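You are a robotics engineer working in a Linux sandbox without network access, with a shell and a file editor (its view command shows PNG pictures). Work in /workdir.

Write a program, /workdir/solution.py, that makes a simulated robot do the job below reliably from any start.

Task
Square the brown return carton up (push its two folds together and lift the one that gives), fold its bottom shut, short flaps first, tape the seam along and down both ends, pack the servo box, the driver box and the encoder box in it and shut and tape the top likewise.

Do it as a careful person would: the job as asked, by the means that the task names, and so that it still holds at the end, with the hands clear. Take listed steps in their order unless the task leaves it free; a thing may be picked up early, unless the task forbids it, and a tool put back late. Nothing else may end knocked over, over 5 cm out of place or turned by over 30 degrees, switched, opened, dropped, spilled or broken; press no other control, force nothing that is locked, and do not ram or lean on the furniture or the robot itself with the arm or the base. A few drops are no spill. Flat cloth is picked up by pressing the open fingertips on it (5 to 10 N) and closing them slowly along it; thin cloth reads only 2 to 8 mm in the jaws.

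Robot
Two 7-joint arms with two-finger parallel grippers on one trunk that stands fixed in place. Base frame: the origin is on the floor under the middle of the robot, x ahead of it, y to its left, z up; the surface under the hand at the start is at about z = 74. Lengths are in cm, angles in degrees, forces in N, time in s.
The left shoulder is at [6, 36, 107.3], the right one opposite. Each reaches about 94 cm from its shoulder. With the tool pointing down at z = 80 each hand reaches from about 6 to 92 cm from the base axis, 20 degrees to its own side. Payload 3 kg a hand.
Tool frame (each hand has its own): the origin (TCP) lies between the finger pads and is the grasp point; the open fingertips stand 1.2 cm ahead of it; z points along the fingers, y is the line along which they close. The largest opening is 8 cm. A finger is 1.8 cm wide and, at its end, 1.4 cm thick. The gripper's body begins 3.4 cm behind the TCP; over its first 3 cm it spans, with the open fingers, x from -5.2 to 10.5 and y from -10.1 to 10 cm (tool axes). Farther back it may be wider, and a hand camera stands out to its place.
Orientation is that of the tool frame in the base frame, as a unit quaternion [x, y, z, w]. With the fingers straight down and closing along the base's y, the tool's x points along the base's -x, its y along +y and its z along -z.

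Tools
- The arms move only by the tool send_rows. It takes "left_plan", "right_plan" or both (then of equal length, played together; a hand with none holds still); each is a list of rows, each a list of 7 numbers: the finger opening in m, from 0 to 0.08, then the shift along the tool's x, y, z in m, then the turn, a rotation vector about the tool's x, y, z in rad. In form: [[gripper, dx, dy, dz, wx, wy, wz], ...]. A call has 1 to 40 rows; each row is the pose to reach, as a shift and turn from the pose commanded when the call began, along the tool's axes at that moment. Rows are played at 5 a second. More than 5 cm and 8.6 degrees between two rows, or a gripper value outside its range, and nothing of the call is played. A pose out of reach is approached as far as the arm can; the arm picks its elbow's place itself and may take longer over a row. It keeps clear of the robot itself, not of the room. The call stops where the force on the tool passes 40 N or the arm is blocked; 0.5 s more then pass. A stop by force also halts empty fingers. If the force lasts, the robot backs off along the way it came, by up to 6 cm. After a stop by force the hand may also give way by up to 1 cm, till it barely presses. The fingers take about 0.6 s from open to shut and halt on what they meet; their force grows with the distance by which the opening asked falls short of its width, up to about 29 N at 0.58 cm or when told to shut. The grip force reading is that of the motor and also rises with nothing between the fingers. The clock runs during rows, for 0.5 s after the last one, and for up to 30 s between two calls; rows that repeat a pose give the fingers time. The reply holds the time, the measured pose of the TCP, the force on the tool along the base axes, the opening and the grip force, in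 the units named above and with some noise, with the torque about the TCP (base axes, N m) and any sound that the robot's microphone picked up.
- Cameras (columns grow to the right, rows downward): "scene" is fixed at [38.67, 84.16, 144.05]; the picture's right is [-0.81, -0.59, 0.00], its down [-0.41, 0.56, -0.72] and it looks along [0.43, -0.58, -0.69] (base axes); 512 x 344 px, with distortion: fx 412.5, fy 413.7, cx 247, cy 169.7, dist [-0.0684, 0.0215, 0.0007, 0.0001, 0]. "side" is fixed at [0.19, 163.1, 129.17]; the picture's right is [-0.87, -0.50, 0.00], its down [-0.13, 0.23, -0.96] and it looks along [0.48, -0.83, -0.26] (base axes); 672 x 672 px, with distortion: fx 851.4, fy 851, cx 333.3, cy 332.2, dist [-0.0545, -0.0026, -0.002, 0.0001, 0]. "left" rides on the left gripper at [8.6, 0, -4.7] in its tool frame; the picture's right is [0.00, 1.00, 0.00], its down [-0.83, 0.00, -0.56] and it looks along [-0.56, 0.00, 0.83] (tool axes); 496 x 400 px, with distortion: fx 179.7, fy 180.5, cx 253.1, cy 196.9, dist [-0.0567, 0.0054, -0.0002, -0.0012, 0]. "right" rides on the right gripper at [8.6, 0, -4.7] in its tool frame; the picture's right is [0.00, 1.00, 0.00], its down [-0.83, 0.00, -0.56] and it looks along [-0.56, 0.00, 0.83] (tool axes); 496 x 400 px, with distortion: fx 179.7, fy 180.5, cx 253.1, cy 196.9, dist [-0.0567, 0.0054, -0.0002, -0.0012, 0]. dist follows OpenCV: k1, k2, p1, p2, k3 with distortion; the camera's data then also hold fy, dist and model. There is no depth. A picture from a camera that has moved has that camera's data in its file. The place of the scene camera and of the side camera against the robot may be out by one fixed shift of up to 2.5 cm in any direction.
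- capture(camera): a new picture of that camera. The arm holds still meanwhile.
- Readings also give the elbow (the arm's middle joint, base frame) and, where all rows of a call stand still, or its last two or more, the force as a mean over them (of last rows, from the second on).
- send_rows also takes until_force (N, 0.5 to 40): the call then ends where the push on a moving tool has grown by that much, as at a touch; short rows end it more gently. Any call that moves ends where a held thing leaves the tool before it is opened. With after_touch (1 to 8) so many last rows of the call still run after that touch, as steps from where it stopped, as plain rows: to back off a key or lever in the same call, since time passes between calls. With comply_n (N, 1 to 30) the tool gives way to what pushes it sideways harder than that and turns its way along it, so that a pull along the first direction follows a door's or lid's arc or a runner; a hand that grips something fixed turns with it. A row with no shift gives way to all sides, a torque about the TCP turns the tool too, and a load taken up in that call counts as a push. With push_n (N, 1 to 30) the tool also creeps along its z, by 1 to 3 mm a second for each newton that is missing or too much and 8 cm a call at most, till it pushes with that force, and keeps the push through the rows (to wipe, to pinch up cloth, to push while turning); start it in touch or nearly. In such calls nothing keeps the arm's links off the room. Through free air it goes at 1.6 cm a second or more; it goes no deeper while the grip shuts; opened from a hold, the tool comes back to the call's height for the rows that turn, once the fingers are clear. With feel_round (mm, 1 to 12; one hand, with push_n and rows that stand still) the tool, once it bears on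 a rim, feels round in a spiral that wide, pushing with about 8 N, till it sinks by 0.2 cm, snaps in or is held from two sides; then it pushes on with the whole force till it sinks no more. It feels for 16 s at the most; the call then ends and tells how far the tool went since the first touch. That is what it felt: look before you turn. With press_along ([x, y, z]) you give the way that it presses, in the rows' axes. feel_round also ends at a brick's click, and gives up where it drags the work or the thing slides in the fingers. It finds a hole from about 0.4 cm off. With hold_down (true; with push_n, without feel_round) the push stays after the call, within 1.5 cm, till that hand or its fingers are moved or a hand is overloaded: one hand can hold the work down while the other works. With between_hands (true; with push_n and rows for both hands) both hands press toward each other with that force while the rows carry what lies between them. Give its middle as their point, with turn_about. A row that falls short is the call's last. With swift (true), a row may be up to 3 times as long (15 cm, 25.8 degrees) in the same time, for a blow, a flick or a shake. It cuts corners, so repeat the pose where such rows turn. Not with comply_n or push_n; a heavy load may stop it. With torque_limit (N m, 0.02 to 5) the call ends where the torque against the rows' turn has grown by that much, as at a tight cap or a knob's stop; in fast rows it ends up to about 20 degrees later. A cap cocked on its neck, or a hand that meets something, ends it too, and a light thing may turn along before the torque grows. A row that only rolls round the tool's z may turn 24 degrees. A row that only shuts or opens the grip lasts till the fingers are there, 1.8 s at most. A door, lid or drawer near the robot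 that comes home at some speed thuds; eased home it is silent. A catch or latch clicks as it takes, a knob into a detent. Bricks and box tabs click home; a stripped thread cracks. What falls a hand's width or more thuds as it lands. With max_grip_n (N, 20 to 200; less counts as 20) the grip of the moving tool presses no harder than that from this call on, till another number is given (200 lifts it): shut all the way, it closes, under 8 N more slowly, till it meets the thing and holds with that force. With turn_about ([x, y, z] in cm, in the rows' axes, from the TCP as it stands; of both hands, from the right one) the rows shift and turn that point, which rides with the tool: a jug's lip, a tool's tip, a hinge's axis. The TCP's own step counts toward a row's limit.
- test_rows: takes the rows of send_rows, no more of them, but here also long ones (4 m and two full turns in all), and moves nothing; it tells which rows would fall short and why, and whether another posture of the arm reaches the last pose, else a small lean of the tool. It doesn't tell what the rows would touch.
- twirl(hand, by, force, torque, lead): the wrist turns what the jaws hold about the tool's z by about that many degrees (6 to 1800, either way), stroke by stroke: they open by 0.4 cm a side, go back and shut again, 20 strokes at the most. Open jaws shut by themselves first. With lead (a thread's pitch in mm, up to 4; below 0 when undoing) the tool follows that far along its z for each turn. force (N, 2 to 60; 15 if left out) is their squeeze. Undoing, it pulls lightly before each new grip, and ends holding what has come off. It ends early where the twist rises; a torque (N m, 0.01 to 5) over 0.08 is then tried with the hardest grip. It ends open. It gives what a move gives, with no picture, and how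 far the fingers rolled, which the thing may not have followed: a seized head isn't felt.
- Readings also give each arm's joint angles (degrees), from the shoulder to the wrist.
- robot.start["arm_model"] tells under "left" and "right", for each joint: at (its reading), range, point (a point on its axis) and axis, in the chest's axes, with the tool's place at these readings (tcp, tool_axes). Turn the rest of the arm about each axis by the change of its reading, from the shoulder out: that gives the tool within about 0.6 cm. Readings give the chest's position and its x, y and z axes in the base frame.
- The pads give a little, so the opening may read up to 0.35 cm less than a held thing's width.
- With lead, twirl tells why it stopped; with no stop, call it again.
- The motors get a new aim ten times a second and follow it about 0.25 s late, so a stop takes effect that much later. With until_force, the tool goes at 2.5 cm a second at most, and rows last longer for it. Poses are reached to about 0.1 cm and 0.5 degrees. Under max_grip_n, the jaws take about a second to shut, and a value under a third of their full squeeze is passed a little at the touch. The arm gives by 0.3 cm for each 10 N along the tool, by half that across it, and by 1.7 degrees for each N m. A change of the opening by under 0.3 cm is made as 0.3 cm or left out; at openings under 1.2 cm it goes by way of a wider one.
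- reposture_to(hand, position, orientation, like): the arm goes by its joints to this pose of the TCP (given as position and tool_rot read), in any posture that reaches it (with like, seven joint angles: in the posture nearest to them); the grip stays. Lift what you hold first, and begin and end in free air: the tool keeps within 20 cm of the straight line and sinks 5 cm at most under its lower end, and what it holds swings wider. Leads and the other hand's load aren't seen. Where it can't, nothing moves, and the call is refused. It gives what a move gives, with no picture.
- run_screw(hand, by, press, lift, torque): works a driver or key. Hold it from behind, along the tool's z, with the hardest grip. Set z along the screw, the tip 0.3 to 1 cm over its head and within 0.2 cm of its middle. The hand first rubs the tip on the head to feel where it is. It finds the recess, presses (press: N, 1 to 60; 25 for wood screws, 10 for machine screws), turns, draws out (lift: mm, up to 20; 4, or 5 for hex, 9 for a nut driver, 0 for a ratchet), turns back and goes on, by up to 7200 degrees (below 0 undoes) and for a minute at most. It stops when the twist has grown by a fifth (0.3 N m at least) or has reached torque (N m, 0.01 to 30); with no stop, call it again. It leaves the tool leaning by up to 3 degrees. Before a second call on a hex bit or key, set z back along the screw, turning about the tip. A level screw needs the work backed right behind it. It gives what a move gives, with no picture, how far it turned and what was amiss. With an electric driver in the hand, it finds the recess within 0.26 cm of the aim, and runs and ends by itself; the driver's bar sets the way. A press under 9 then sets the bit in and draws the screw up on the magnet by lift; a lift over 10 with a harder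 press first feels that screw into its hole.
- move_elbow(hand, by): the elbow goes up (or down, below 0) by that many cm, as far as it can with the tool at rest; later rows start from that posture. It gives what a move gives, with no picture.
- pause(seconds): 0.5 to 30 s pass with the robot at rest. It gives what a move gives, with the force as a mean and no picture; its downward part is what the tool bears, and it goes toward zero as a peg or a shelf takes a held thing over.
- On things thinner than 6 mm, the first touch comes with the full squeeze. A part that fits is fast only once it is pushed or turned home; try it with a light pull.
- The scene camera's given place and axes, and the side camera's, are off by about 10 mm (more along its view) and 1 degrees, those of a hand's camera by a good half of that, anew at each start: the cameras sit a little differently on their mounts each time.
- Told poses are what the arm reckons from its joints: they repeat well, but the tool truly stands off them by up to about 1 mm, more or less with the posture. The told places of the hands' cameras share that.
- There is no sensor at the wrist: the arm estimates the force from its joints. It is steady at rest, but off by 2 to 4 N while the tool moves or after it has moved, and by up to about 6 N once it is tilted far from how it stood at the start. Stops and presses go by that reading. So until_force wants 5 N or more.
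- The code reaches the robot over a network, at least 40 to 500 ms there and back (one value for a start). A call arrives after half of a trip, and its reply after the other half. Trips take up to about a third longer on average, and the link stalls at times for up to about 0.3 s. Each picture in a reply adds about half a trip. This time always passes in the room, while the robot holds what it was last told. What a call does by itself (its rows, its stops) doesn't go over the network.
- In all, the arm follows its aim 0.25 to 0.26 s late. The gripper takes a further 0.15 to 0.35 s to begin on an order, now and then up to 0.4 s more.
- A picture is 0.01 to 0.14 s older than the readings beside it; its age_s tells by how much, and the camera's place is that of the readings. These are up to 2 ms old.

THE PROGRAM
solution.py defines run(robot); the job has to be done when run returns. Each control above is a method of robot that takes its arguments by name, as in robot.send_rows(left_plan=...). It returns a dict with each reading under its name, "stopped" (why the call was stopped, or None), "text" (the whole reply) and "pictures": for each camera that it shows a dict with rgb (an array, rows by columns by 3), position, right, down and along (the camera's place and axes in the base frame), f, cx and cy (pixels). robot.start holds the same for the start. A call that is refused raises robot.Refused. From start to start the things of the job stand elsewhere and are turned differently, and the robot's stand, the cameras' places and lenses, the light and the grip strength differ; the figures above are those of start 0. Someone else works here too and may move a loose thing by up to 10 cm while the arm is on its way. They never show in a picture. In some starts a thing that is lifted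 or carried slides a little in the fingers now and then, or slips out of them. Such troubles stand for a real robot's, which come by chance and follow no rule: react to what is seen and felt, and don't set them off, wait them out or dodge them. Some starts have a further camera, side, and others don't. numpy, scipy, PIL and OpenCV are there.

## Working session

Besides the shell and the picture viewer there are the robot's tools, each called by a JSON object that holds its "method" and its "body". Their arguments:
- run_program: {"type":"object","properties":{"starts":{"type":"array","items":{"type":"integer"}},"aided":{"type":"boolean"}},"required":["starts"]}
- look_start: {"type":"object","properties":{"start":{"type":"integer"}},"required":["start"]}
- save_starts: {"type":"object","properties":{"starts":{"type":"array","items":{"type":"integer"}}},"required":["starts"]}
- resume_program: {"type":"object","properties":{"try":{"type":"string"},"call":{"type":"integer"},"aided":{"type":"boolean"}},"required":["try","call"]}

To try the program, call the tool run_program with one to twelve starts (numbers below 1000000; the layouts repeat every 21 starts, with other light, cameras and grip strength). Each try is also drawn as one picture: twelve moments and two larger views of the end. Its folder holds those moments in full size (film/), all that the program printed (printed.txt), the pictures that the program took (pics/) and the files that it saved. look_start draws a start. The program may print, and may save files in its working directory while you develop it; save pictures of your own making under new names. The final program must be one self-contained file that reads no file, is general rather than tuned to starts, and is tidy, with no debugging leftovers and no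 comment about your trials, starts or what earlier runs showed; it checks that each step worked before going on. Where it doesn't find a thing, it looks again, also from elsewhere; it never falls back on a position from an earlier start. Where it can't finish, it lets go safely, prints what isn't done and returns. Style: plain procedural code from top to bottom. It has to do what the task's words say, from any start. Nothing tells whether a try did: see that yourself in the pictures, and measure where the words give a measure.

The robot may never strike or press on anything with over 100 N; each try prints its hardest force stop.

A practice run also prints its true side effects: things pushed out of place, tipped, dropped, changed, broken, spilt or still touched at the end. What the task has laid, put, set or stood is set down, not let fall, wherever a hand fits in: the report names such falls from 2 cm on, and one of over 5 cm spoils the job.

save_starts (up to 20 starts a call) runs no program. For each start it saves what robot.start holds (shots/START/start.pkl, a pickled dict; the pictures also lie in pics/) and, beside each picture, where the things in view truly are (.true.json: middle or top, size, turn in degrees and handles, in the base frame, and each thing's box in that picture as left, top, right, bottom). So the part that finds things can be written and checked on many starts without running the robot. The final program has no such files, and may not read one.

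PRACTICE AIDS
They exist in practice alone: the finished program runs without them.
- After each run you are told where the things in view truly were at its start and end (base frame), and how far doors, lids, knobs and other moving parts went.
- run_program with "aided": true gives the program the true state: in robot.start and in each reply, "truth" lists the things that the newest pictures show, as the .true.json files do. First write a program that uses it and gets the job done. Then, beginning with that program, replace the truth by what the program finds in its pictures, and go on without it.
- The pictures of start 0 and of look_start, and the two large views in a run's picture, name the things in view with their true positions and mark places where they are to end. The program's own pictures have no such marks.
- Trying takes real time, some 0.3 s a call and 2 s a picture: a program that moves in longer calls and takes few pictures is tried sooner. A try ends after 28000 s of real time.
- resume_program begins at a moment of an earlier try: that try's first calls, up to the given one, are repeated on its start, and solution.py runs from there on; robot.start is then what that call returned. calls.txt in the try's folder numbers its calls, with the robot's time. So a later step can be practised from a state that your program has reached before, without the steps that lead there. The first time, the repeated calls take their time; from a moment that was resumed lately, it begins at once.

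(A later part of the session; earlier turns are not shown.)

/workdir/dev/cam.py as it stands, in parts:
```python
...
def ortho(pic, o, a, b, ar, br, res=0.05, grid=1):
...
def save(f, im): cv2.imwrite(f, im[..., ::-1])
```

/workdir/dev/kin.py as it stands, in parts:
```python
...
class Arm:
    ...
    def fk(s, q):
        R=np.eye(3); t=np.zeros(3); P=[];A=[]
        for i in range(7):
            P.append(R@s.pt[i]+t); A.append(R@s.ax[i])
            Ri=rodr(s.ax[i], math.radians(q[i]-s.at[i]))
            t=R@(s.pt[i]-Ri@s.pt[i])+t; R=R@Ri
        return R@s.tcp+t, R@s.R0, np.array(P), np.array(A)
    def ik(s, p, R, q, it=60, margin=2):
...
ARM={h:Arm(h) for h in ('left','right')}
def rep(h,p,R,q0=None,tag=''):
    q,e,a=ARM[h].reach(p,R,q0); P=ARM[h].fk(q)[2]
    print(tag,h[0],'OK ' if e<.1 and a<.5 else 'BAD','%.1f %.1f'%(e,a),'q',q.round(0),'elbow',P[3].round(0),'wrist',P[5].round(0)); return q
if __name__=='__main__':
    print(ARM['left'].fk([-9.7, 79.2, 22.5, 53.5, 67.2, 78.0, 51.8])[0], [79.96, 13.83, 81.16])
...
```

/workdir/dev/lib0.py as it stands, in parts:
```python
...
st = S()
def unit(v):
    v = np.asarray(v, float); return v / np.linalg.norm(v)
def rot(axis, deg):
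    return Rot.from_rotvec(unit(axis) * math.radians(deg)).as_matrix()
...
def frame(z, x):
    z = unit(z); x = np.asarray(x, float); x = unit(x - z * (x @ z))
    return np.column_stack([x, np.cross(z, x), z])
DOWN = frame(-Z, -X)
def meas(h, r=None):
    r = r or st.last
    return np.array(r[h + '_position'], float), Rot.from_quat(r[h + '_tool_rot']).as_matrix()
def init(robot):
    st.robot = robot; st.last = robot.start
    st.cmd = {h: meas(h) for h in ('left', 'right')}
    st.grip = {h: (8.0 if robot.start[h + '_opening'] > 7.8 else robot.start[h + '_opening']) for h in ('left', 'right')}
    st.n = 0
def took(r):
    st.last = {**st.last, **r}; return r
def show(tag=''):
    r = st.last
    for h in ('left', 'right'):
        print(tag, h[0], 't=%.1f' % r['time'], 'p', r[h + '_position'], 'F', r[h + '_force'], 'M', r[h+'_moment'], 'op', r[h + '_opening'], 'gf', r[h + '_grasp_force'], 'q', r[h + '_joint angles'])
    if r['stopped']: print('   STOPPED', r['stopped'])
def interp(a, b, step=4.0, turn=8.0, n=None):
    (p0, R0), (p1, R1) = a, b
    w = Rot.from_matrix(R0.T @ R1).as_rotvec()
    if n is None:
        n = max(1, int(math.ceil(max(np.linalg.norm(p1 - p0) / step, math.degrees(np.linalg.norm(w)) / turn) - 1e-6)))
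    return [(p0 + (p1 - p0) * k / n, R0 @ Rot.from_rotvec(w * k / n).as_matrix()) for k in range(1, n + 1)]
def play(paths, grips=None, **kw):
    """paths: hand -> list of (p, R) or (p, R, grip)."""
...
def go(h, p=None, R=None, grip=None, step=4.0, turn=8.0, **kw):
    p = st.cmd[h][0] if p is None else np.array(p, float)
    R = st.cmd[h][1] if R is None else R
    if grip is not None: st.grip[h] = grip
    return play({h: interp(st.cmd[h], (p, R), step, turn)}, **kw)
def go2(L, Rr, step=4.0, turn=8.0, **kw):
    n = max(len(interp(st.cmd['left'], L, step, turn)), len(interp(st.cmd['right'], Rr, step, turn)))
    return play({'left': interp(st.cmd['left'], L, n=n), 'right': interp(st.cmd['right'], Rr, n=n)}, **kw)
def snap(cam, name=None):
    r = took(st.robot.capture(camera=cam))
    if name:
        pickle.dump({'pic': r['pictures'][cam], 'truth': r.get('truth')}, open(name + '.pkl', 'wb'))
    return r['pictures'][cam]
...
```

{"method": "run_program", "body": {"starts": [19]}}

```text
start 19: the program ran to its end; ended at 27 s after 17 calls; force stops 0; side effects: none; picture: runs/008_start19/film.png
truly, at the start (base frame, cm): brown return carton middle [65.7, 34.4, 74.2], turned -72.0 degrees; servo box middle [61.9, 66.1, 76.1], turned -133.0 degrees; brown return carton inside top [62.0, 33.1, 81.3], turned -72.0 degrees; driver box middle [83.2, 45.7, 75.5], turned -131.0 degrees; encoder box middle [65.7, -16.8, 75.7], turned 45.0 degrees; red tape gun middle [71.7, 1.5, 76.9], turned -1.0 degrees; brown return carton right bottom flap middle [63.6, 15.8, 74.4], turned to -0.0 degrees (shut 90.0, open 0.0); brown return carton back bottom flap middle [62.3, 18.6, 75.1], turned to 0.0 degrees (shut 90.0, open 0.0); brown return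 carton right wall middle [71.0, 18.2, 74.4], turned to 2.0 degrees (shut 90.0, open 0.0); brown return carton back wall middle [70.1, 21.1, 75.1], turned to 178.0 degrees (shut 90.0, open 0.0); brown return carton left bottom flap middle [57.4, 34.8, 74.8], turned to 0.0 degrees (shut 90.0, open 0.0); brown return carton front bottom flap middle [58.0, 31.9, 74.2], turned to 0.0 degrees (shut 90.0, open 0.0); brown return carton left wall middle [64.8, 37.2, 74.8], turned to 2.0 degrees (shut 90.0, open 0.0); brown return carton back top flap middle [77.8, 23.6, 75.1], turned to 0.0 degrees (shut 90.0, open 0.0)
truly, at the end (base frame, cm): brown return carton middle [65.7, 34.4, 74.2], turned -72.0 degrees; servo box middle [61.9, 66.1, 76.1], turned -133.0 degrees; brown return carton inside top [62.0, 33.1, 81.3], turned -72.0 degrees; driver box middle [83.2, 45.7, 75.5], turned -131.0 degrees; encoder box middle [65.7, -16.8, 75.7], turned 45.0 degrees; brown return carton back bottom flap middle [62.3, 18.6, 75.1], turned to 0.0 degrees (shut 90.0, open 0.0); brown return carton right bottom flap middle [63.6, 15.8, 74.4], turned to -0.0 degrees (shut 90.0, open 0.0); red tape gun middle [71.7, 1.5, 76.9], turned -1.0 degrees; brown return carton right wall middle [71.0, 18.2, 74.4], turned to 2.0 degrees (shut 90.0, open 0.0); brown return carton back wall middle [70.1, 21.1, 75.1], turned to 178.0 degrees (shut 90.0, open 0.0); brown return carton front bottom flap middle [58.0, 31.9, 74.2], turned to 0.0 degrees (shut 90.0, open 0.0); brown return carton left bottom flap middle [57.4, 34.8, 74.8], turned to 0.0 degrees (shut 90.0, open 0.0)
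truly, parts that move: brown return carton right bottom flap turns from 90 (shut) to 0 (open) degrees: -0 at the start, -0 to -0 on the way, -0 at the end; brown return carton back bottom flap turns from 90 (shut) to 0 (open) degrees: 0 at the start, 0 to 0 on the way, 0 at the end; brown return carton right wall turns from 90 (shut) to 0 (open) degrees: 2 at the start, 2 to 2 on the way, 2 at the end; brown return carton back wall turns from 90 (shut) to 0 (open) degrees: 178 at the start, 178 to 178 on the way, 178 at the end; brown return carton left bottom flap turns from 90 (shut) to 0 (open) degrees: 0 at the start, 0 to 0 on the way, 0 at the end; brown return carton front bottom flap turns from 90 (shut) to 0 (open) degrees: 0 at the start, 0 to 0 on the way, 0 at the end; brown return carton left wall turns from 90 (shut) to 0 (open) degrees: 2 at the start, 2 to 2 on the way, 2 at the end; brown return carton back top flap turns from 90 (shut) to 0 (open) degrees: 0 at the start, 0 to 0 on the way, 0 at the end
```

```bash
cd /workdir/dev; cat > t.py <<'EOF'
from cam import *
ims=[]
for k,ax in [(0,0),(1,1),(2,1)]:
    d=pickle.load(open('/workdir/runs/008_start19/v%d.pkl'%k,'rb')); p,R=d['pose']
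    ims.append(ortho(d['pic'],p,R[:,ax],-R[:,2],(-14,14),(-3,27),res=0.055,grid=2))
top=np.hstack(ims)
ims=[]
for k,ax in [(3,1),(4,0)]:
    d=pickle.load(open('/workdir/runs/008_start19/v%d.pkl'%k,'rb')); p,R=d['pose']
    ims.append(ortho(d['pic'],p,R[:,ax],-R[:,2],(-7,7),(-2,6),res=0.02,grid=1))
b=np.hstack(ims); W=np.zeros((top.shape[0]+b.shape[0],top.shape[1],3),np.uint8); W[:top.shape[0]]=top; W[top.shape[0]:,:b.shape[1]]=b
save('/workdir/view/a.png',W)
EOF
python3 t.py
```

```text
(no output)
```

View /workdir/view/a.png

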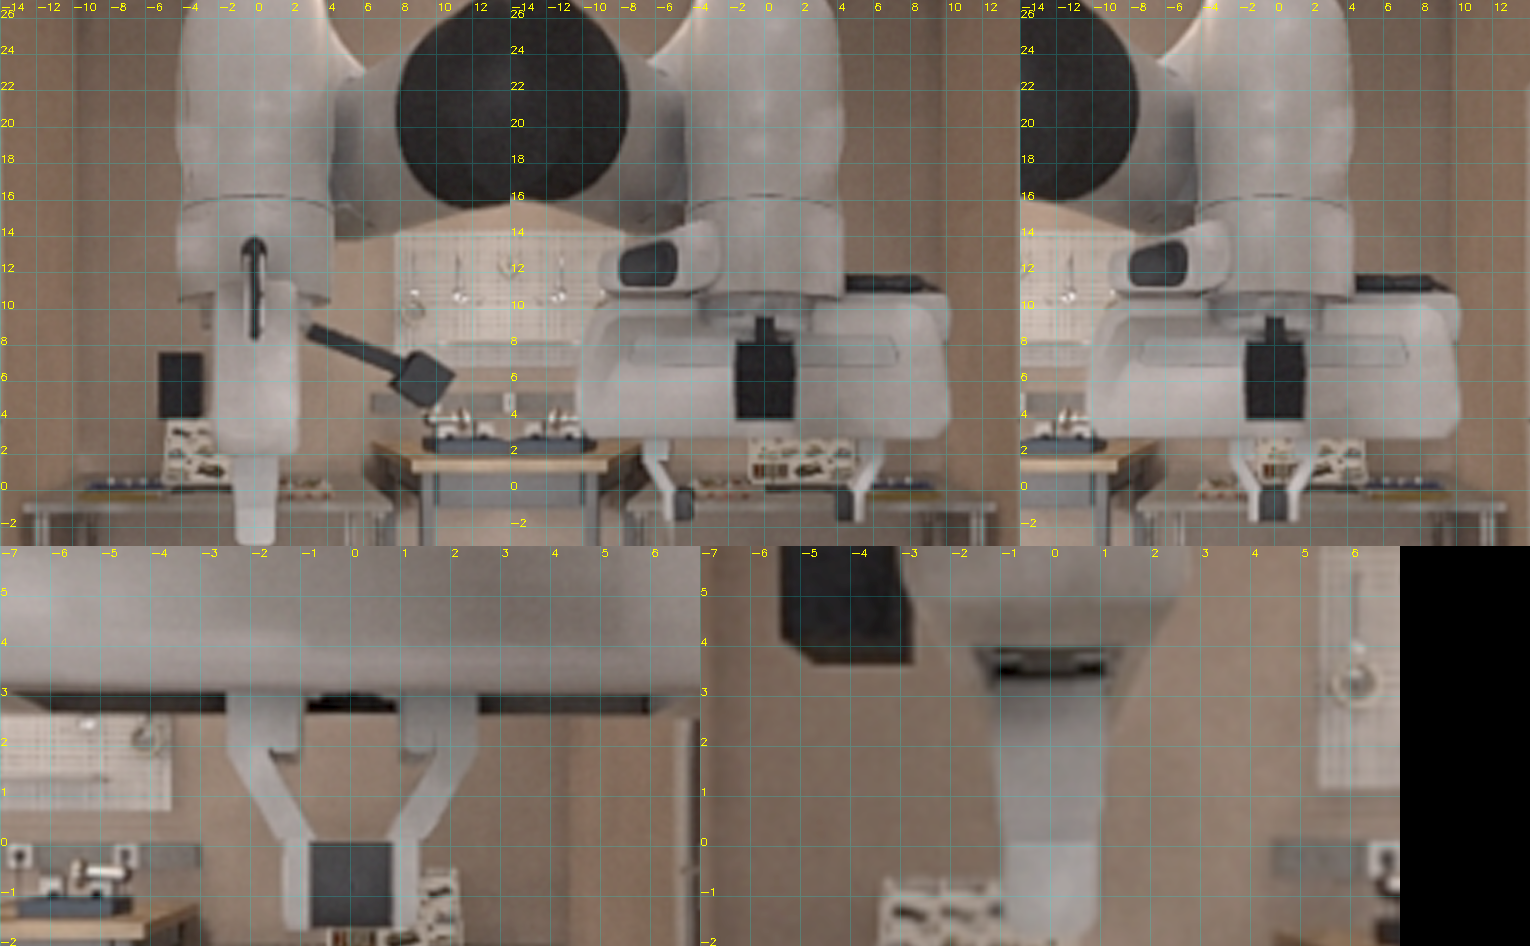

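```bash
cd /workdir/dev
cat >> lib0.py <<'EOF'
def T(name):
    for t in st.last.get('truth') or []:
        if t['name'] == name or t['name'] == 'brown return carton ' + name: return t
def cstate(tag=''):
    out = []
    for t in st.last.get('truth') or []:
        n = t['name']
        if n == 'brown return carton': out.insert(0, 'C%s y%.0f t%s' % (t['centre'], t['yaw'], t.get('tilt')))
        elif n.startswith('brown') and 'now' in t:
            out.append('%s=%.0f' % (''.join(w[0] for w in n.split()[3:]).replace('f', 'f'), t['now']))
    r = st.last
    print(tag, ' '.join(out[:1] + sorted(out[1:])), '| FL', r['left_force'], 'FR', r['right_force'])
def tilt(yaw, a, xdir):
    """Tool tilted by a degrees from straight down toward the yaw direction; xdir = rough tool x."""
    d = rot(Z, yaw) @ X
    return frame(-Z * math.cos(math.radians(a)) + d * math.sin(math.radians(a)), xdir)
TIP = 1.2
def tipat(p, R):
    return np.array(p, float) - TIP * R[:, 2], R
EOF
cat > e6.py <<'EOF'
def run(robot):
    init(robot)
    snap('scene')
    c = T('brown return carton'); C = np.array(c['centre']); yaw = c['yaw']
    e = rot(Z, yaw) @ X
    P = C + 7 * e
    R = rot(Z, yaw + 90) @ DOWN
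    go('right', [50, -10, 100])
    go('left', [P[0], P[1], 80], R)
    go('left', [P[0], P[1], 75], until_force=6); show('touch')
    z = meas('left')[0][2]
    go('left', [67, 31, z - 0.1], DOWN, step=2); show('drag'); cstate('drag')
    go('left', [67, 31, 85]); snap('scene'); cstate()
    c = T('brown return carton'); C = np.array(c['centre']); yaw = c['yaw']
    e = rot(Z, yaw) @ X
    RL = tilt(yaw, 20, -e); RR = tilt(yaw + 180, 20, e)
    L0 = C - 12.5 * e; R0 = C + 26.5 * e
    L0[2] = R0[2] = 74.55
    st.grip['left'] = st.grip['right'] = 4
    go2(tipat(L0 + 8 * Z, RL), tipat(R0 + 8 * Z, RR))
    go2(tipat(L0, RL), tipat(R0, RR), step=2); show('down'); cstate()
    snap('side')
    for d in np.arange(1, 2.6, 0.25):
        go2(tipat(L0 + d * e, RL), tipat(R0 - d * e, RR)); cstate('in %.2f' % d)
        if st.last['stopped'] or abs(st.last['left_force'][1]) > 12: break
    snap('side'); snap('left'); snap('right')
    Lp = L0 + d * e; Rp = R0 - d * e
    for th in [5, 10, 15, 20, 30, 40, 50, 60, 70]:
        a = math.radians(th)
        go2(tipat(Lp + e * 14 * (1 - math.cos(a)), RL), tipat(Rp + Z * 14 * (math.sin(a) - 0.035), RR), step=1); cstate('th %d' % th)
        if st.last['stopped']: break
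        if th in (20, 50, 70): snap('side')
    go2((st.cmd['left'][0] - 3 * e, RL), (st.cmd['right'][0] + 5 * e + 2 * Z, RR), step=1); cstate('released')
    took(robot.pause(seconds=5)); cstate('5s'); snap('side')
EOF
cat lib0.py e6.py > ../solution.py
```

```text
(no output)
```

{"method": "run_program", "body": {"starts": [2], "aided": true}}

```text
start 2: the program ran to its end; ended at 39 s after 35 calls; force stops 1, the hardest at 40 N; side effects: none; picture: runs/009_start2/film.png
truly, at the start (base frame, cm): brown return carton middle [74.2, 39.1, 74.2], turned -84.0 degrees; servo box middle [74.1, 72.5, 76.1], turned 40.0 degrees; brown return carton inside top [70.3, 38.7, 81.3], turned -84.0 degrees; driver box middle [78.6, 60.9, 75.5], turned -18.0 degrees; encoder box middle [62.2, -16.1, 75.7], turned 139.0 degrees; brown return carton right bottom flap middle [68.3, 21.4, 74.4], turned to -0.0 degrees (shut 90.0, open 0.0); brown return carton back bottom flap middle [67.6, 24.3, 75.1], turned to 0.0 degrees (shut 90.0, open 0.0); red tape gun middle [75.2, 2.4, 76.9], turned 2.0 degrees; brown return carton back wall middle [75.7, 25.2, 75.1], turned to 178.0 degrees (shut 90.0, open 0.0); brown return carton left bottom flap middle [66.2, 41.3, 74.8], turned to 0.0 degrees (shut 90.0, open 0.0); brown return carton front bottom flap middle [66.1, 38.2, 74.2], turned to 0.0 degrees (shut 90.0, open 0.0)
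truly, at the end (base frame, cm): brown return carton middle [70.5, 29.8, 74.2], turned -84.0 degrees; servo box middle [74.1, 72.5, 76.1], turned 40.0 degrees; brown return carton inside top [66.6, 29.4, 81.3], turned -84.0 degrees; driver box middle [78.6, 60.9, 75.5], turned -18.0 degrees; encoder box middle [62.2, -16.1, 75.7], turned 139.0 degrees; brown return carton left wall middle [70.2, 32.8, 74.8], turned to 2.0 degrees (shut 90.0, open 0.0); brown return carton left top flap middle [77.9, 33.6, 74.8], turned to 0.0 degrees (shut 90.0, open 0.0); brown return carton left bottom flap middle [62.5, 32.1, 74.8], turned to 0.0 degrees (shut 90.0, open 0.0); brown return carton front top flap middle [78.6, 30.6, 74.2], turned to 0.0 degrees (shut 90.0, open 0.0); brown return carton front bottom flap middle [62.4, 29.0, 74.2], turned to 0.0 degrees (shut 90.0, open 0.0); brown return carton right wall middle [72.2, 12.9, 74.4], turned to 2.0 degrees (shut 90.0, open 0.0); brown return carton back wall middle [71.9, 15.9, 75.1], turned to 178.0 degrees (shut 90.0, open 0.0); red tape gun middle [75.6, 1.2, 76.9], turned -10.0 degrees; brown return carton right bottom flap middle [64.5, 12.2, 74.4], turned to -0.0 degrees (shut 90.0, open 0.0); brown return carton back bottom flap middle [63.8, 15.1, 75.1], turned to 0.0 degrees (shut 90.0, open 0.0); brown return carton back top flap middle [80.0, 16.7, 75.1], turned to 0.0 degrees (shut 90.0, open 0.0)
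truly, parts that move: brown return carton right bottom flap turns from 90 (shut) to 0 (open) degrees: -0 at the start, -0 to -0 on the way, -0 at the end; brown return carton back bottom flap turns from 90 (shut) to 0 (open) degrees: 0 at the start, 0 to 0 on the way, 0 at the end; brown return carton back wall turns from 90 (shut) to 0 (open) degrees: 178 at the start, 178 to 178 on the way, 178 at the end; brown return carton left bottom flap turns from 90 (shut) to 0 (open) degrees: 0 at the start, 0 to 0 on the way, 0 at the end; brown return carton front bottom flap turns from 90 (shut) to 0 (open) degrees: 0 at the start, 0 to 0 on the way, 0 at the end; brown return carton left wall turns from 90 (shut) to 0 (open) degrees: 2 at the start, 2 to 2 on the way, 2 at the end; brown return carton back top flap turns from 90 (shut) to 0 (open) degrees: 0 at the start, 0 to 0 on the way, 0 at the end; brown return carton front top flap turns from 90 (shut) to 0 (open) degrees: 0 at the start, 0 to 0 on the way, 0 at the end
=-0 | FL [0.6, 1.1, -1.9] FR [1.3, -1.2, 0.8]
in 1.00 C[69.6, 38.5, 74.2] y-87 t0 bbf=0 btf=0 bw=178 fbf=0 ftf=0 lbf=0 ltf=0 lw=2 rbf=-0 | FL [0.6, -0.3, -0.2] FR [-2.0, -4.4, 16.7]
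in 1.25 C[69.6, 38.5, 74.2] y-87 t0 bbf=0 btf=0 bw=178 fbf=0 ftf=0 lbf=0 ltf=0 lw=2 rbf=-0 | FL [-0.2, -0.6, 0.7] FR [-1.1, -6.6, 16.1]
in 1.50 C[69.6, 38.5, 74.2] y-87 t0 bbf=0 btf=0 bw=178 fbf=0 ftf=0 lbf=0 ltf=0 lw=2 rbf=-0 | FL [0.0, 0.0, -0.6] FR [-0.3, -8.1, 16.4]
in 1.75 C[69.6, 38.5, 74.2] y-87 t0 bbf=0 btf=0 bw=178 fbf=0 ftf=0 lbf=0 ltf=0 lw=2 rbf=-0 | FL [0.9, 0.5, -3.2] FR [0.1, -7.0, 16.0]
in 2.00 C[69.6, 38.5, 74.2] y-87 t0 bbf=0 btf=0 bw=178 fbf=0 ftf=0 lbf=0 ltf=0 lw=2 rbf=-0 | FL [-0.2, 0.3, -0.8] FR [0.2, -6.8, 15.4]
in 2.25 C[69.6, 38.5, 74.2] y-87 t0 bbf=0 btf=0 bw=178 fbf=0 ftf=0 lbf=0 ltf=0 lw=2 rbf=-0 | FL [1.3, -0.9, -0.3] FR [-1.0, -3.9, 16.2]
in 2.50 C[69.6, 38.4, 74.2] y-87 t0 bbf=0 btf=0 bw=178 fbf=0 ftf=0 lbf=0 ltf=0 lw=2 rbf=-0 | FL [0.2, 1.3, -0.1] FR [-1.9, -6.7, 16.1]
th 5 C[69.6, 38.3, 74.2] y-87 t0 bbf=0 btf=0 bw=178 fbf=0 lbf=0 ltf=0 lw=2 rbf=-0 rtf=-0 rw=2 | FL [0.9, 1.9, 1.4] FR [2.2, -3.4, 8.7]
th 10 C[69.6, 38.2, 74.2] y-87 t0 bbf=0 btf=0 bw=178 fbf=0 lbf=0 ltf=0 lw=2 rbf=-0 rtf=-0 rw=2 | FL [0.9, 0.3, 2.1] FR [0.7, -1.1, -0.3]
th 15 C[69.6, 38.0, 74.2] y-87 t0 bbf=0 btf=0 bw=178 fbf=0 lbf=0 ltf=0 lw=2 rbf=-0 rtf=-0 rw=2 | FL [0.6, 1.6, 2.7] FR [0.2, -0.9, -0.4]
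th 20 C[69.6, 37.7, 74.2] y-87 t0 btf=0 bw=178 fbf=0 ftf=0 lbf=0 ltf=0 lw=2 rbf=-0 rtf=-0 rw=2 | FL [-0.1, 2.5, 1.5] FR [-0.9, -1.6, 0.2]
th 30 C[69.7, 36.7, 74.2] y-87 t0 bbf=0 bw=178 fbf=0 ftf=0 lbf=0 ltf=0 lw=2 rbf=-0 rtf=-0 rw=2 | FL [0.3, 1.2, 2.0] FR [0.3, -0.4, 0.6]
th 40 C[69.8, 35.4, 74.2] y-87 t0 bbf=0 bw=178 fbf=0 ftf=0 lbf=0 ltf=0 lw=2 rbf=-0 rtf=-0 rw=2 | FL [0.5, 1.4, 2.1] FR [0.4, -0.3, 0.4]
th 50 C[70.0, 33.9, 74.2] y-86 t0 bbf=0 bw=178 fbf=0 ftf=0 lbf=0 ltf=0 lw=2 rbf=-0 rtf=0 rw=2 | FL [2.6, 1.9, 4.8] FR [0.6, 0.0, 1.6]
th 60 C[70.3, 32.1, 74.2] y-85 t0 bbf=0 btf=0 bw=178 fbf=0 ftf=0 lbf=0 ltf=0 lw=2 rbf=-0 rtf=0 rw=2 | FL [0.2, 3.4, 3.3] FR [0.8, -0.5, 1.7]
th 70 C[70.5, 29.8, 74.2] y-84 t0 bbf=0 btf=0 bw=178 fbf=0 ftf=0 lbf=0 ltf=0 lw=2 rbf=-0 rtf=0 rw=2 | FL [-0.2, 2.7, 5.0] FR [0.1, -1.0, 0.8]
released C[70.5, 29.8, 74.2] y-84 t0 bbf=0 bw=178 fbf=0 ftf=0 lbf=0 ltf=0 lw=2 rbf=-0 rtf=0 rw=2 | FL [1.0, -0.2, -1.4] FR [1.5, 0.7, 0.0]
5s C[70.5, 29.8, 74.2] y-84 t0 bbf=0 bw=178 fbf=0 ftf=0 lbf=0 ltf=0 lw=2 rbf=-0 rtf=0 rw=2 | FL [0.9, 0.0, -1.5] FR [1.4, 0.8, 0.3]
```

```bash
cd /workdir/runs/009_start2; head -14 printed.txt | cut -c1-220; ls pics/*.png | tr '\n' ' '
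```

```text
   stopped: stopped in row 2 (left hand): the force on the tool changed by as much as was asked; the commanded pose now lies on the row's line, as far along as the tool got
touch l t=7.4 p [74.97, 32.05, 76.43] F [1.0, 0.8, 0.5] M [-0.09, 0.1, 0.05] op 8.0 gf 0.0 q [-2.7, 50.0, 6.9, 90.5, -8.4, 40.1, 14.1]
touch r t=7.4 p [49.98, -10.05, 99.98] F [-0.2, 0.0, -0.1] M [-0.03, 0.1, -0.09] op 8.0 gf 0.0 q [32.4, -1.3, -1.9, 131.3, 0.0, 50.0, 30.6]
   STOPPED stopped in row 2 (left hand): the force on the tool changed by as much as was asked; the commanded pose now lies on the row's line, as far along as the tool got
drag l t=9.0 p [66.91, 31.08, 76.43] F [1.8, -2.2, 1.7] M [0.46, 0.11, -0.08] op 8.0 gf 0.0 q [-3.7, 39.5, 8.0, 111.7, -10.0, 29.1, 11.4]
drag r t=9.0 p [49.97, -10.05, 99.98] F [-0.3, -0.3, 0.1] M [0.04, 0.05, -0.1] op 8.0 gf 0.1 q [32.4, -1.2, -1.9, 131.3, 0.0, 50.0, 30.6]
drag C[69.6, 38.5, 74.2] y-87 t0 bbf=0 btf=0 bw=178 fbf=0 ftf=0 lbf=0 ltf=0 lw=2 rbf=-0 | FL [1.8, -2.2, 1.7] FR [-0.3, -0.3, 0.1]
 C[69.6, 38.5, 74.2] y-87 t0 bbf=0 btf=0 bw=178 fbf=0 ftf=0 lbf=0 ltf=0 lw=2 rbf=-0 | FL [0.3, -1.4, -2.4] FR [0.1, -0.4, 0.3]
   stopped: stopped in row 4 (right hand): the force on the tool passed its limit at 40 N (the readings are from after the stop); the commanded pose is now the measured one
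down l t=15.1 p [68.95, 51.37, 76.93] F [0.6, 1.1, -1.9] M [-0.17, -0.02, 0.17] op 4.0 gf 0.0 q [-46.4, 51.7, 32.3, 98.0, -9.0, 42.7, -103.5]
down r t=15.1 p [70.98, 11.44, 77.1] F [1.3, -1.2, 0.8] M [-0.05, 0.02, -0.15] op 4.0 gf 0.1 q [23.0, 69.2, 18.0, 58.7, 0.9, 44.5, -65.2]
   STOPPED stopped in row 4 (right hand): the force on the tool passed its limit at 40 N (the readings are from after the stop); the commanded pose is now the measured one
 C[69.6, 38.5, 74.2] y-87 t0 bbf=0 btf=0 bw=178 fbf=0 ftf=0 lbf=0 ltf=0 lw=2 rbf=-0 | FL [0.6, 1.1, -1.9] FR [1.3, -1.2, 0.8]
in 1.00 C[69.6, 38.5, 74.2] y-87 t0 bbf=0 btf=0 bw=178 fbf=0 ftf=0 lbf=0 ltf=0 lw=2 rbf=-0 | FL [0.6, -0.3, -0.2] FR [-2.0, -4.4, 16.7]
pics/000_left.png pics/000_right.png pics/000_scene.png pics/000_side.png pics/001_scene.png pics/008_scene.png pics/011_side.png pics/020_side.png pics/022_left.png pics/023_right.png pics/028_side.png pics/033_side.png pics/036_side.png pics/041_side.png 
```

View /workdir/runs/009_start2/film.png

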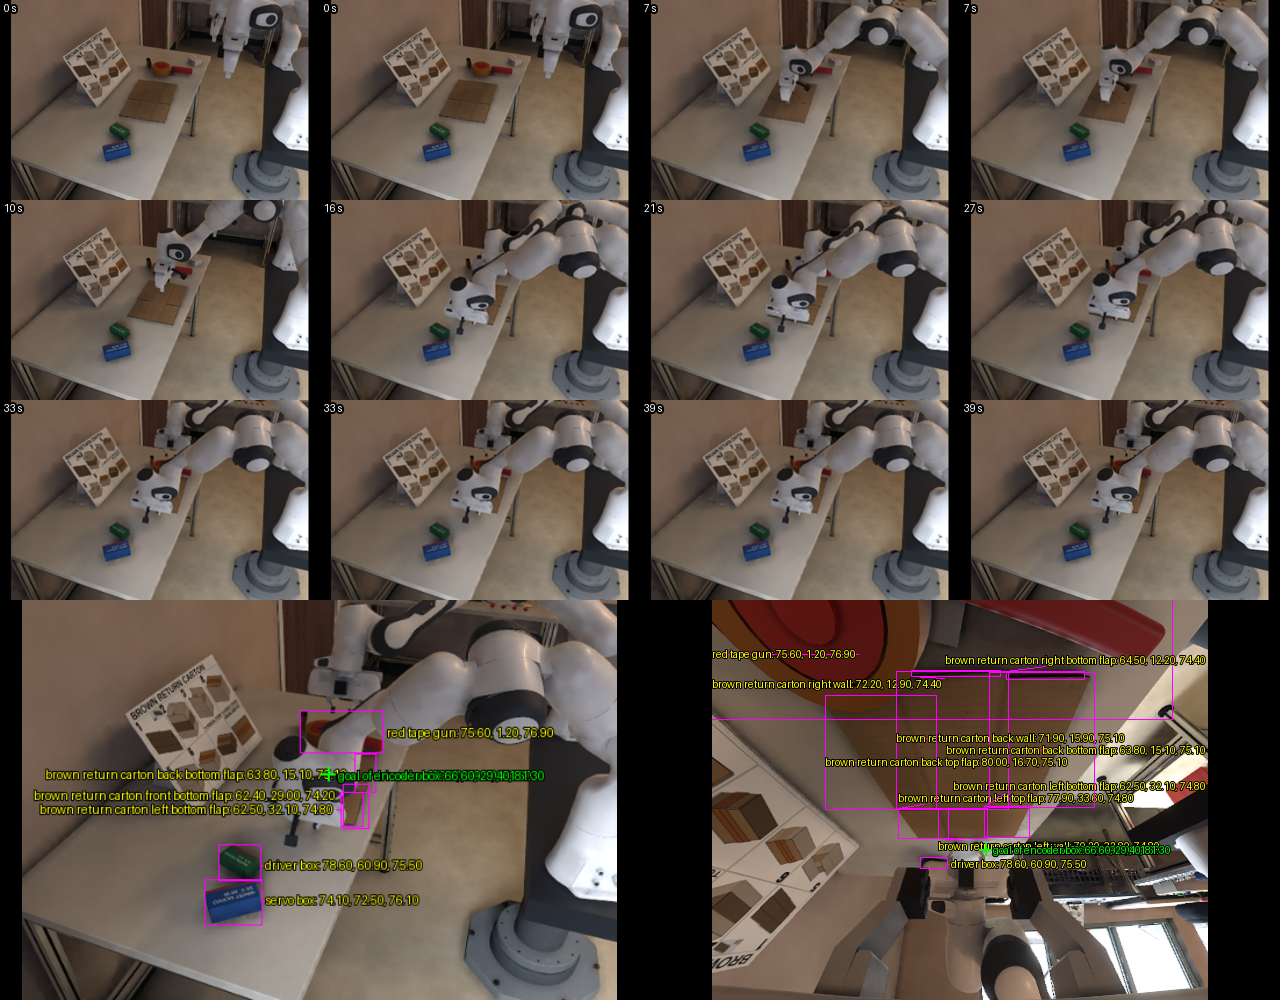

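```bash
cd /workdir/dev && cat >> lib0.py <<'EOF'
ROLLER = np.array([14.25, -5.15, 0]); GRIP_G = np.array([-4.6, -1.8, 0])
def gun_R(s, lam):
    a = math.radians(lam)
    u = -(math.cos(a) * Z + math.sin(a) * s); v = -(math.cos(a) * s - math.sin(a) * Z)
    return np.column_stack([u, v, np.cross(u, v)])
def gun_tool(roller, s, lam):
    Rt = gun_R(s, lam) @ st.gun_rel[1].T
    return np.array(roller, float) - Rt @ (st.gun_rel[0] + st.gun_rel[1] @ ROLLER), Rt
def gun_true_rel(h):
    """in-hand pose from truth, assuming swivel about the tool's y only"""
    g = T('red tape gun'); p, R = meas(h)
    c = R.T @ (np.array(g['centre']) - p); hd = R.T @ (np.array(g['handles'][0]) - p)
    return c, hd
EOF
cat > t.py <<'EOF'
exec(open('kin.py').read().split("if __name__")[0])
for camfront,a in((1,23),(0,16)):
    print('camfront',camfront)
    Rt=tilt(0,a,X if camfront else -X)
    st.gun_rel=(Rt.T@(-GRIP_G),Rt.T)
    q=ARM['left'].at.copy(); q[6]=-150 if camfront else 30
    for P,yaw in(([80.3,-2.4,77],-6),([74,-7.4,77],-2),([67,0,77],10)):
        q=rep('left',P,rot(Z,yaw)@Rt,q)
    q=ARM['left'].at.copy(); q[6]=0 if camfront else -170
    for y,z,lam in((12,86,0),(13,91,20),(25,91,45),(34,91,60),(34,86,70),(12,79,0),(34,79,70)):
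        p,R=gun_tool([66,y,z],Y,lam); q=rep('left',p,R,q,tag=str(p.round(0)))
EOF
python3 t.py
```

```text
camfront 1
 l OK  0.0 0.0 q [  23.   71.    8.   56.  -27.   34. -141.] elbow [ 35.  22. 110.] wrist [67.  5. 93.]
 l OK  0.0 0.0 q [  30.   64.    4.   68.  -31.   31. -126.] elbow [ 33.  19. 114.] wrist [61.  0. 94.]
 l OK  0.0 0.0 q [  31.   48.   -1.   97.  -41.   22. -103.] elbow [ 31.  21. 122.] wrist [56.  7. 95.]
[ 66.   9. 105.] l OK  0.0 0.0 q [-83. -49. 102. 132.  -2. -22.  55.] elbow [ 11.  10. 127.] wrist [ 45.  16. 108.]
[ 66.  16. 110.] l OK  0.0 0.0 q [ -66.   71.   98.  133. -140.   58.  106.] elbow [ 25.  60. 119.] wrist [ 48.  28. 117.]
[ 66.  36. 107.] l OK  0.0 0.0 q [ -92.   92.   91.  133. -143.   30.  102.] elbow [ 13.  68. 106.] wrist [ 48.  49. 108.]
[ 66.  49. 103.] l OK  0.0 0.0 q [-100.   95.   82.  123. -126.    8.   91.] elbow [  9.  68. 104.] wrist [ 47.  60. 100.]
[66. 51. 96.] l OK  0.0 0.0 q [-23.  18.  -2. 131. 126.  62. -83.] elbow [ 22.  43. 135.] wrist [ 47.  54. 106.]
[66.  9. 98.] l OK  0.0 0.0 q [102.  77. -76. 113. 138.  10. -58.] elbow [  7.   4. 112.] wrist [ 45.   1. 102.]
[66. 51. 89.] l OK  0.0 0.0 q [-21.  28.  -5. 128. 129.  68. -89.] elbow [ 26.  44. 131.] wrist [ 47.  55. 100.]
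camfront 0
 l OK  0.0 0.0 q [28. 75. -0. 45. -8. 45. 27.] elbow [ 35.  21. 107.] wrist [68.  3. 95.]
 l OK  0.0 0.0 q [37. 66. -5. 63. -7. 38. 38.] elbow [ 32.  17. 113.] wrist [62. -2. 95.]
 l OK  0.0 0.0 q [ 46.  50. -16.  96.   1.  24.  46.] elbow [ 28.  16. 121.] wrist [54.  4. 95.]
[ 66.   9. 105.] l OK  0.0 0.0 q [ -81.  -64.   96.  132.  -10.  -28. -105.] elbow [ 10.   6. 120.] wrist [ 45.  17. 108.]
[ 66.  16. 110.] l OK  0.0 0.0 q [   5.    1.   14.  125. -148.   24.   -6.] elbow [ 14.  33. 139.] wrist [ 49.  22. 123.]
[ 66.  36. 107.] l OK  0.0 0.0 q [  7.  -1.  -9. 134. 157.  34.  63.] elbow [ 13.  36. 139.] wrist [ 47.  37. 119.]
[ 66.  49. 103.] l OK  0.0 0.0 q [-21.   6.   2. 134. 136.  50.  88.] elbow [ 17.  40. 138.] wrist [ 46.  49. 114.]
[66. 51. 96.] l OK  0.0 0.0 q [-55.  21.  32. 132. 133.  55.  84.] elbow [ 20.  48. 134.] wrist [ 46.  54. 106.]
[66.  9. 98.] l OK  0.0 0.0 q [  22.   17.    7.  123. -136.   42.  -30.] elbow [ 22.  29. 135.] wrist [ 48.  13. 111.]
[66. 51. 89.] l OK  0.0 0.0 q [-56.  33.  32. 129. 132.  57.  76.] elbow [ 22.  53. 130.] wrist [47. 55. 99.]
```

```bash
cd /workdir/dev && cat >> kin.py <<'EOF'
EOF
python3 - <<'EOF'
s=open('/workdir/dev/kin.py').read()
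s=s.split("if __name__")[0]+'''
def follow(h,poses,q,verbose=True):
    """differential following through the list of poses"""
    A=ARM[h]; p0,R0=A.fk(q)[:2]; worst=0
    for k,(p,R) in enumerate(poses):
        e_=0;mn=999
        for pp,RR in interp((p0,R0),(np.array(p,float),R),3,6):
            q,e,a=A.ik(pp,RR,q,it=14); e_=max(e_,e+a*.3); mn=min(mn,np.minimum(q-A.rng[:,0],A.rng[:,1]-q).min())
        P=A.fk(q)[2]
        if verbose: print(k,h[0],np.round(p),'err %.1f margin %.0f'%(e_,mn),'q',q.round(0),'elb',P[3].round(0),'wr',P[5].round(0))
        p0,R0=np.array(p,float),R; worst=max(worst,e_)
    return q
'''
open('/workdir/dev/kin.py','w').write(s)
EOF
cat > t.py <<'EOF'
exec(open('kin.py').read())
for camfront,a in((1,23),(0,16)):
    print('camfront',camfront)
    Rt=tilt(0,a,X if camfront else -X)
    st.gun_rel=(Rt.T@(-GRIP_G),Rt.T)
    P=[]
    if camfront: P+=[([60,0,95],rot(Z,90)@DOWN)]
    P+=[([70.6,0.5,90],Rt),([70.6,0.5,77],Rt),([66,0.5,95],Rt)]
    for x,z,lam in((82,92,70),(80,80,30),(80,76.4,0),(80,76.4,30),(64,76.4,30),(64,76.4,-45)):
        P.append(gun_tool([x,18,z],-X,lam))
    follow('right',P,ARM['right'].at)
EOF
python3 t.py
```

```text
camfront 1
0 r [60  0 95] err 0.0 margin 71 q [ 28.  25.   6. 103.  -3.  52. -54.] elb [ 24. -25. 133.] wr [ 53.  -5. 116.]
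1 r [71.  0. 90.] err 0.0 margin 61 q [  25.   38.    6.   96.  -31.   30. -126.] elb [ 29. -24. 127.] wr [ 58.  -7. 107.]
2 r [71.  0. 77.] err 0.0 margin 46 q [  26.   53.    3.   90.  -38.   21. -118.] elb [ 33. -22. 120.] wr [59. -7. 94.]
3 r [66.  0. 95.] err 0.0 margin 50 q [  23.   27.   10.  105.  -32.   32. -124.] elb [ 25. -26. 132.] wr [ 53.  -7. 112.]
4 r [ 65.  18. 102.] err 0.0 margin 15 q [ -11.   80.   70.   96.  -34.  -18. -116.] elb [ 38. -34. 110.] wr [52.  0. 98.]
5 r [73. 18. 98.] err 0.0 margin 17 q [  -3.   75.   67.   74.    9.   13. -113.] elb [ 38. -30. 112.] wr [ 61.   0. 104.]
6 r [83. 18. 95.] err 29.6 margin 8 q [ 21.  90.  54.  30.  10.  62. -82.] elb [ 33. -19. 103.] wr [65.  4. 96.]
7 r [73. 18. 94.] err 29.8 margin 7 q [   5.   68.   52.   70.   46.   18. -138.] elb [ 36. -27. 115.] wr [ 61.   2. 104.]
8 r [57. 18. 94.] err 0.0 margin 26 q [   6.   43.   45.   99.  108.   20. -183.] elb [ 31. -27. 126.] wr [ 50.   2. 109.]
9 r [80. 18. 87.] err 47.3 margin 2 q [ 26.  97.  59.  30.  15.  90. -47.] elb [ 31. -16.  99.] wr [59.  9. 89.]
camfront 0
0 r [71.  0. 90.] err 0.0 margin 60 q [35. 39. -5. 92. -9. 36. 38.] elb [ 28. -22. 127.] wr [ 58.  -5. 108.]
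1 r [71.  0. 77.] err 0.0 margin 46 q [36. 53. -7. 88. -6. 25. 38.] elb [ 31. -19. 120.] wr [58. -5. 95.]
2 r [66.  0. 95.] err 0.0 margin 50 q [ 41.  28.  -9. 102.  -7.  37.  38.] elb [ 24. -22. 131.] wr [ 54.  -5. 113.]
3 r [ 65.  18. 102.] err 0.0 margin 49 q [ 15.  40.  28.  90. 115.  38. -36.] elb [ 30. -25. 127.] wr [ 55.   0. 111.]
4 r [73. 18. 98.] err 0.0 margin 44 q [23. 55. 17. 67. 87. 42. 30.] elb [ 33. -22. 119.] wr [ 63.   0. 107.]
5 r [83. 18. 95.] err 31.9 margin 8 q [19. 81. 29. 30. 48. 57. 86.] elb [ 35. -22. 105.] wr [ 70.  -4. 101.]
6 r [73. 18. 94.] err 23.9 margin 10 q [13. 63. 35. 66. 73. 34. 29.] elb [ 35. -25. 116.] wr [ 63.   0. 104.]
7 r [57. 18. 94.] err 0.0 margin 41 q [ 13.  40.  33. 101. 110.  35.  -1.] elb [ 30. -26. 127.] wr [ 50.   1. 107.]
8 r [80. 18. 87.] err 37.9 margin 2 q [ 26.  97.  38.  30.  44.  80. 117.] elb [ 31. -18.  97.] wr [60.  5. 83.]
```

```bash
cd /workdir/dev && cat > e7.py <<'EOF'
def gs(tag):
    g = T('red tape gun'); r = st.last; H = 'right'
    c, hd = gun_true_rel(H) if g else (0, 0)
    u = unit(c - hd) if g else 0
    print(tag, 'F', r[H + '_force'], 'M', r[H + '_moment'], 'op', r[H + '_opening'], 'c', c, 'h', hd, [l for l in r['text'].split('\n') if 'sound' in l or 'heard' in l], T('brown return carton')['centre'] if T('brown return carton') else '')
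def run(robot):
    init(robot)
    H = 'right'
    g = T('red tape gun'); yaw = g['yaw']; Rg = rot(Z, yaw); P = np.array(g['centre']) + Rg @ np.array([-4.3, -1.8, 0])
    R = Rg @ tilt(0, 14, -X)
    go2(([64, 42, 100], DOWN), (P + 10 * Z, R)); 
    go(H, P, grip=5, step=2); show()
    go(H, grip=0); go(H); gs('gripped')
    go(H, P + 3 * Z, step=0.5); gs('lift3')
    go(H, P + [-5, 0, 18], step=2); gs('lift'); snap('side'); gs('lift')
    g = T('red tape gun'); print(g)
    p, R = meas(H)
    Rg = rot(Z, g['yaw']) @ rot(Y, g['tilt'])
    st.gun_rel = (R.T @ (np.array(g['centre']) - p), R.T @ Rg)
    s = rot(Z, 135) @ X
    A = np.array([75, 14, 76.4])
    # the left hand presses the carton down
    RL = tilt(-90, 20, Y)
    go('left', *tipat([74, 42, 80], RL)); go('left', *tipat([74, 42, 74.8], RL), step=1); show('press')
    go(H, *gun_tool(A + 12 * Z, s, 70)); gs('70')
    go(H, *gun_tool(A + 3 * Z, s, 30)); gs('30'); snap('side'); snap('left')
    for dz in (1, 0.5, 0.2, 0, -0.2, -0.4):
        go(H, *gun_tool(A + dz * Z, s, 30)); gs('dz %.1f' % dz)
    for d in (1, 2, 4, 8, 12):
        go(H, *gun_tool(A + dz * Z + d * s, s, 30), step=1); gs('d %.1f' % d)
    snap('side'); snap('left'); snap('scene')
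    for lam in (15, 0, -15, -25, -30, -35, -40, -45):
        play({H: [gun_tool(A + dz * Z + d * s, s, l) for l in np.linspace(lam + (15 if lam > -20 else 5), lam, 5)[1:]]}); gs('lam %d' % lam)
        if st.last['stopped']: break
    snap('side'); snap('left')
    go(H, st.cmd[H][0] + 2 * Z, step=0.5); gs('up2')
    go(H, st.cmd[H][0] + 4 * Z, step=0.5); gs('up6')
    snap('side'); snap('left'); snap('scene')
EOF
cat lib0.py e7.py > ../solution.py
```

```text
(no output)
```

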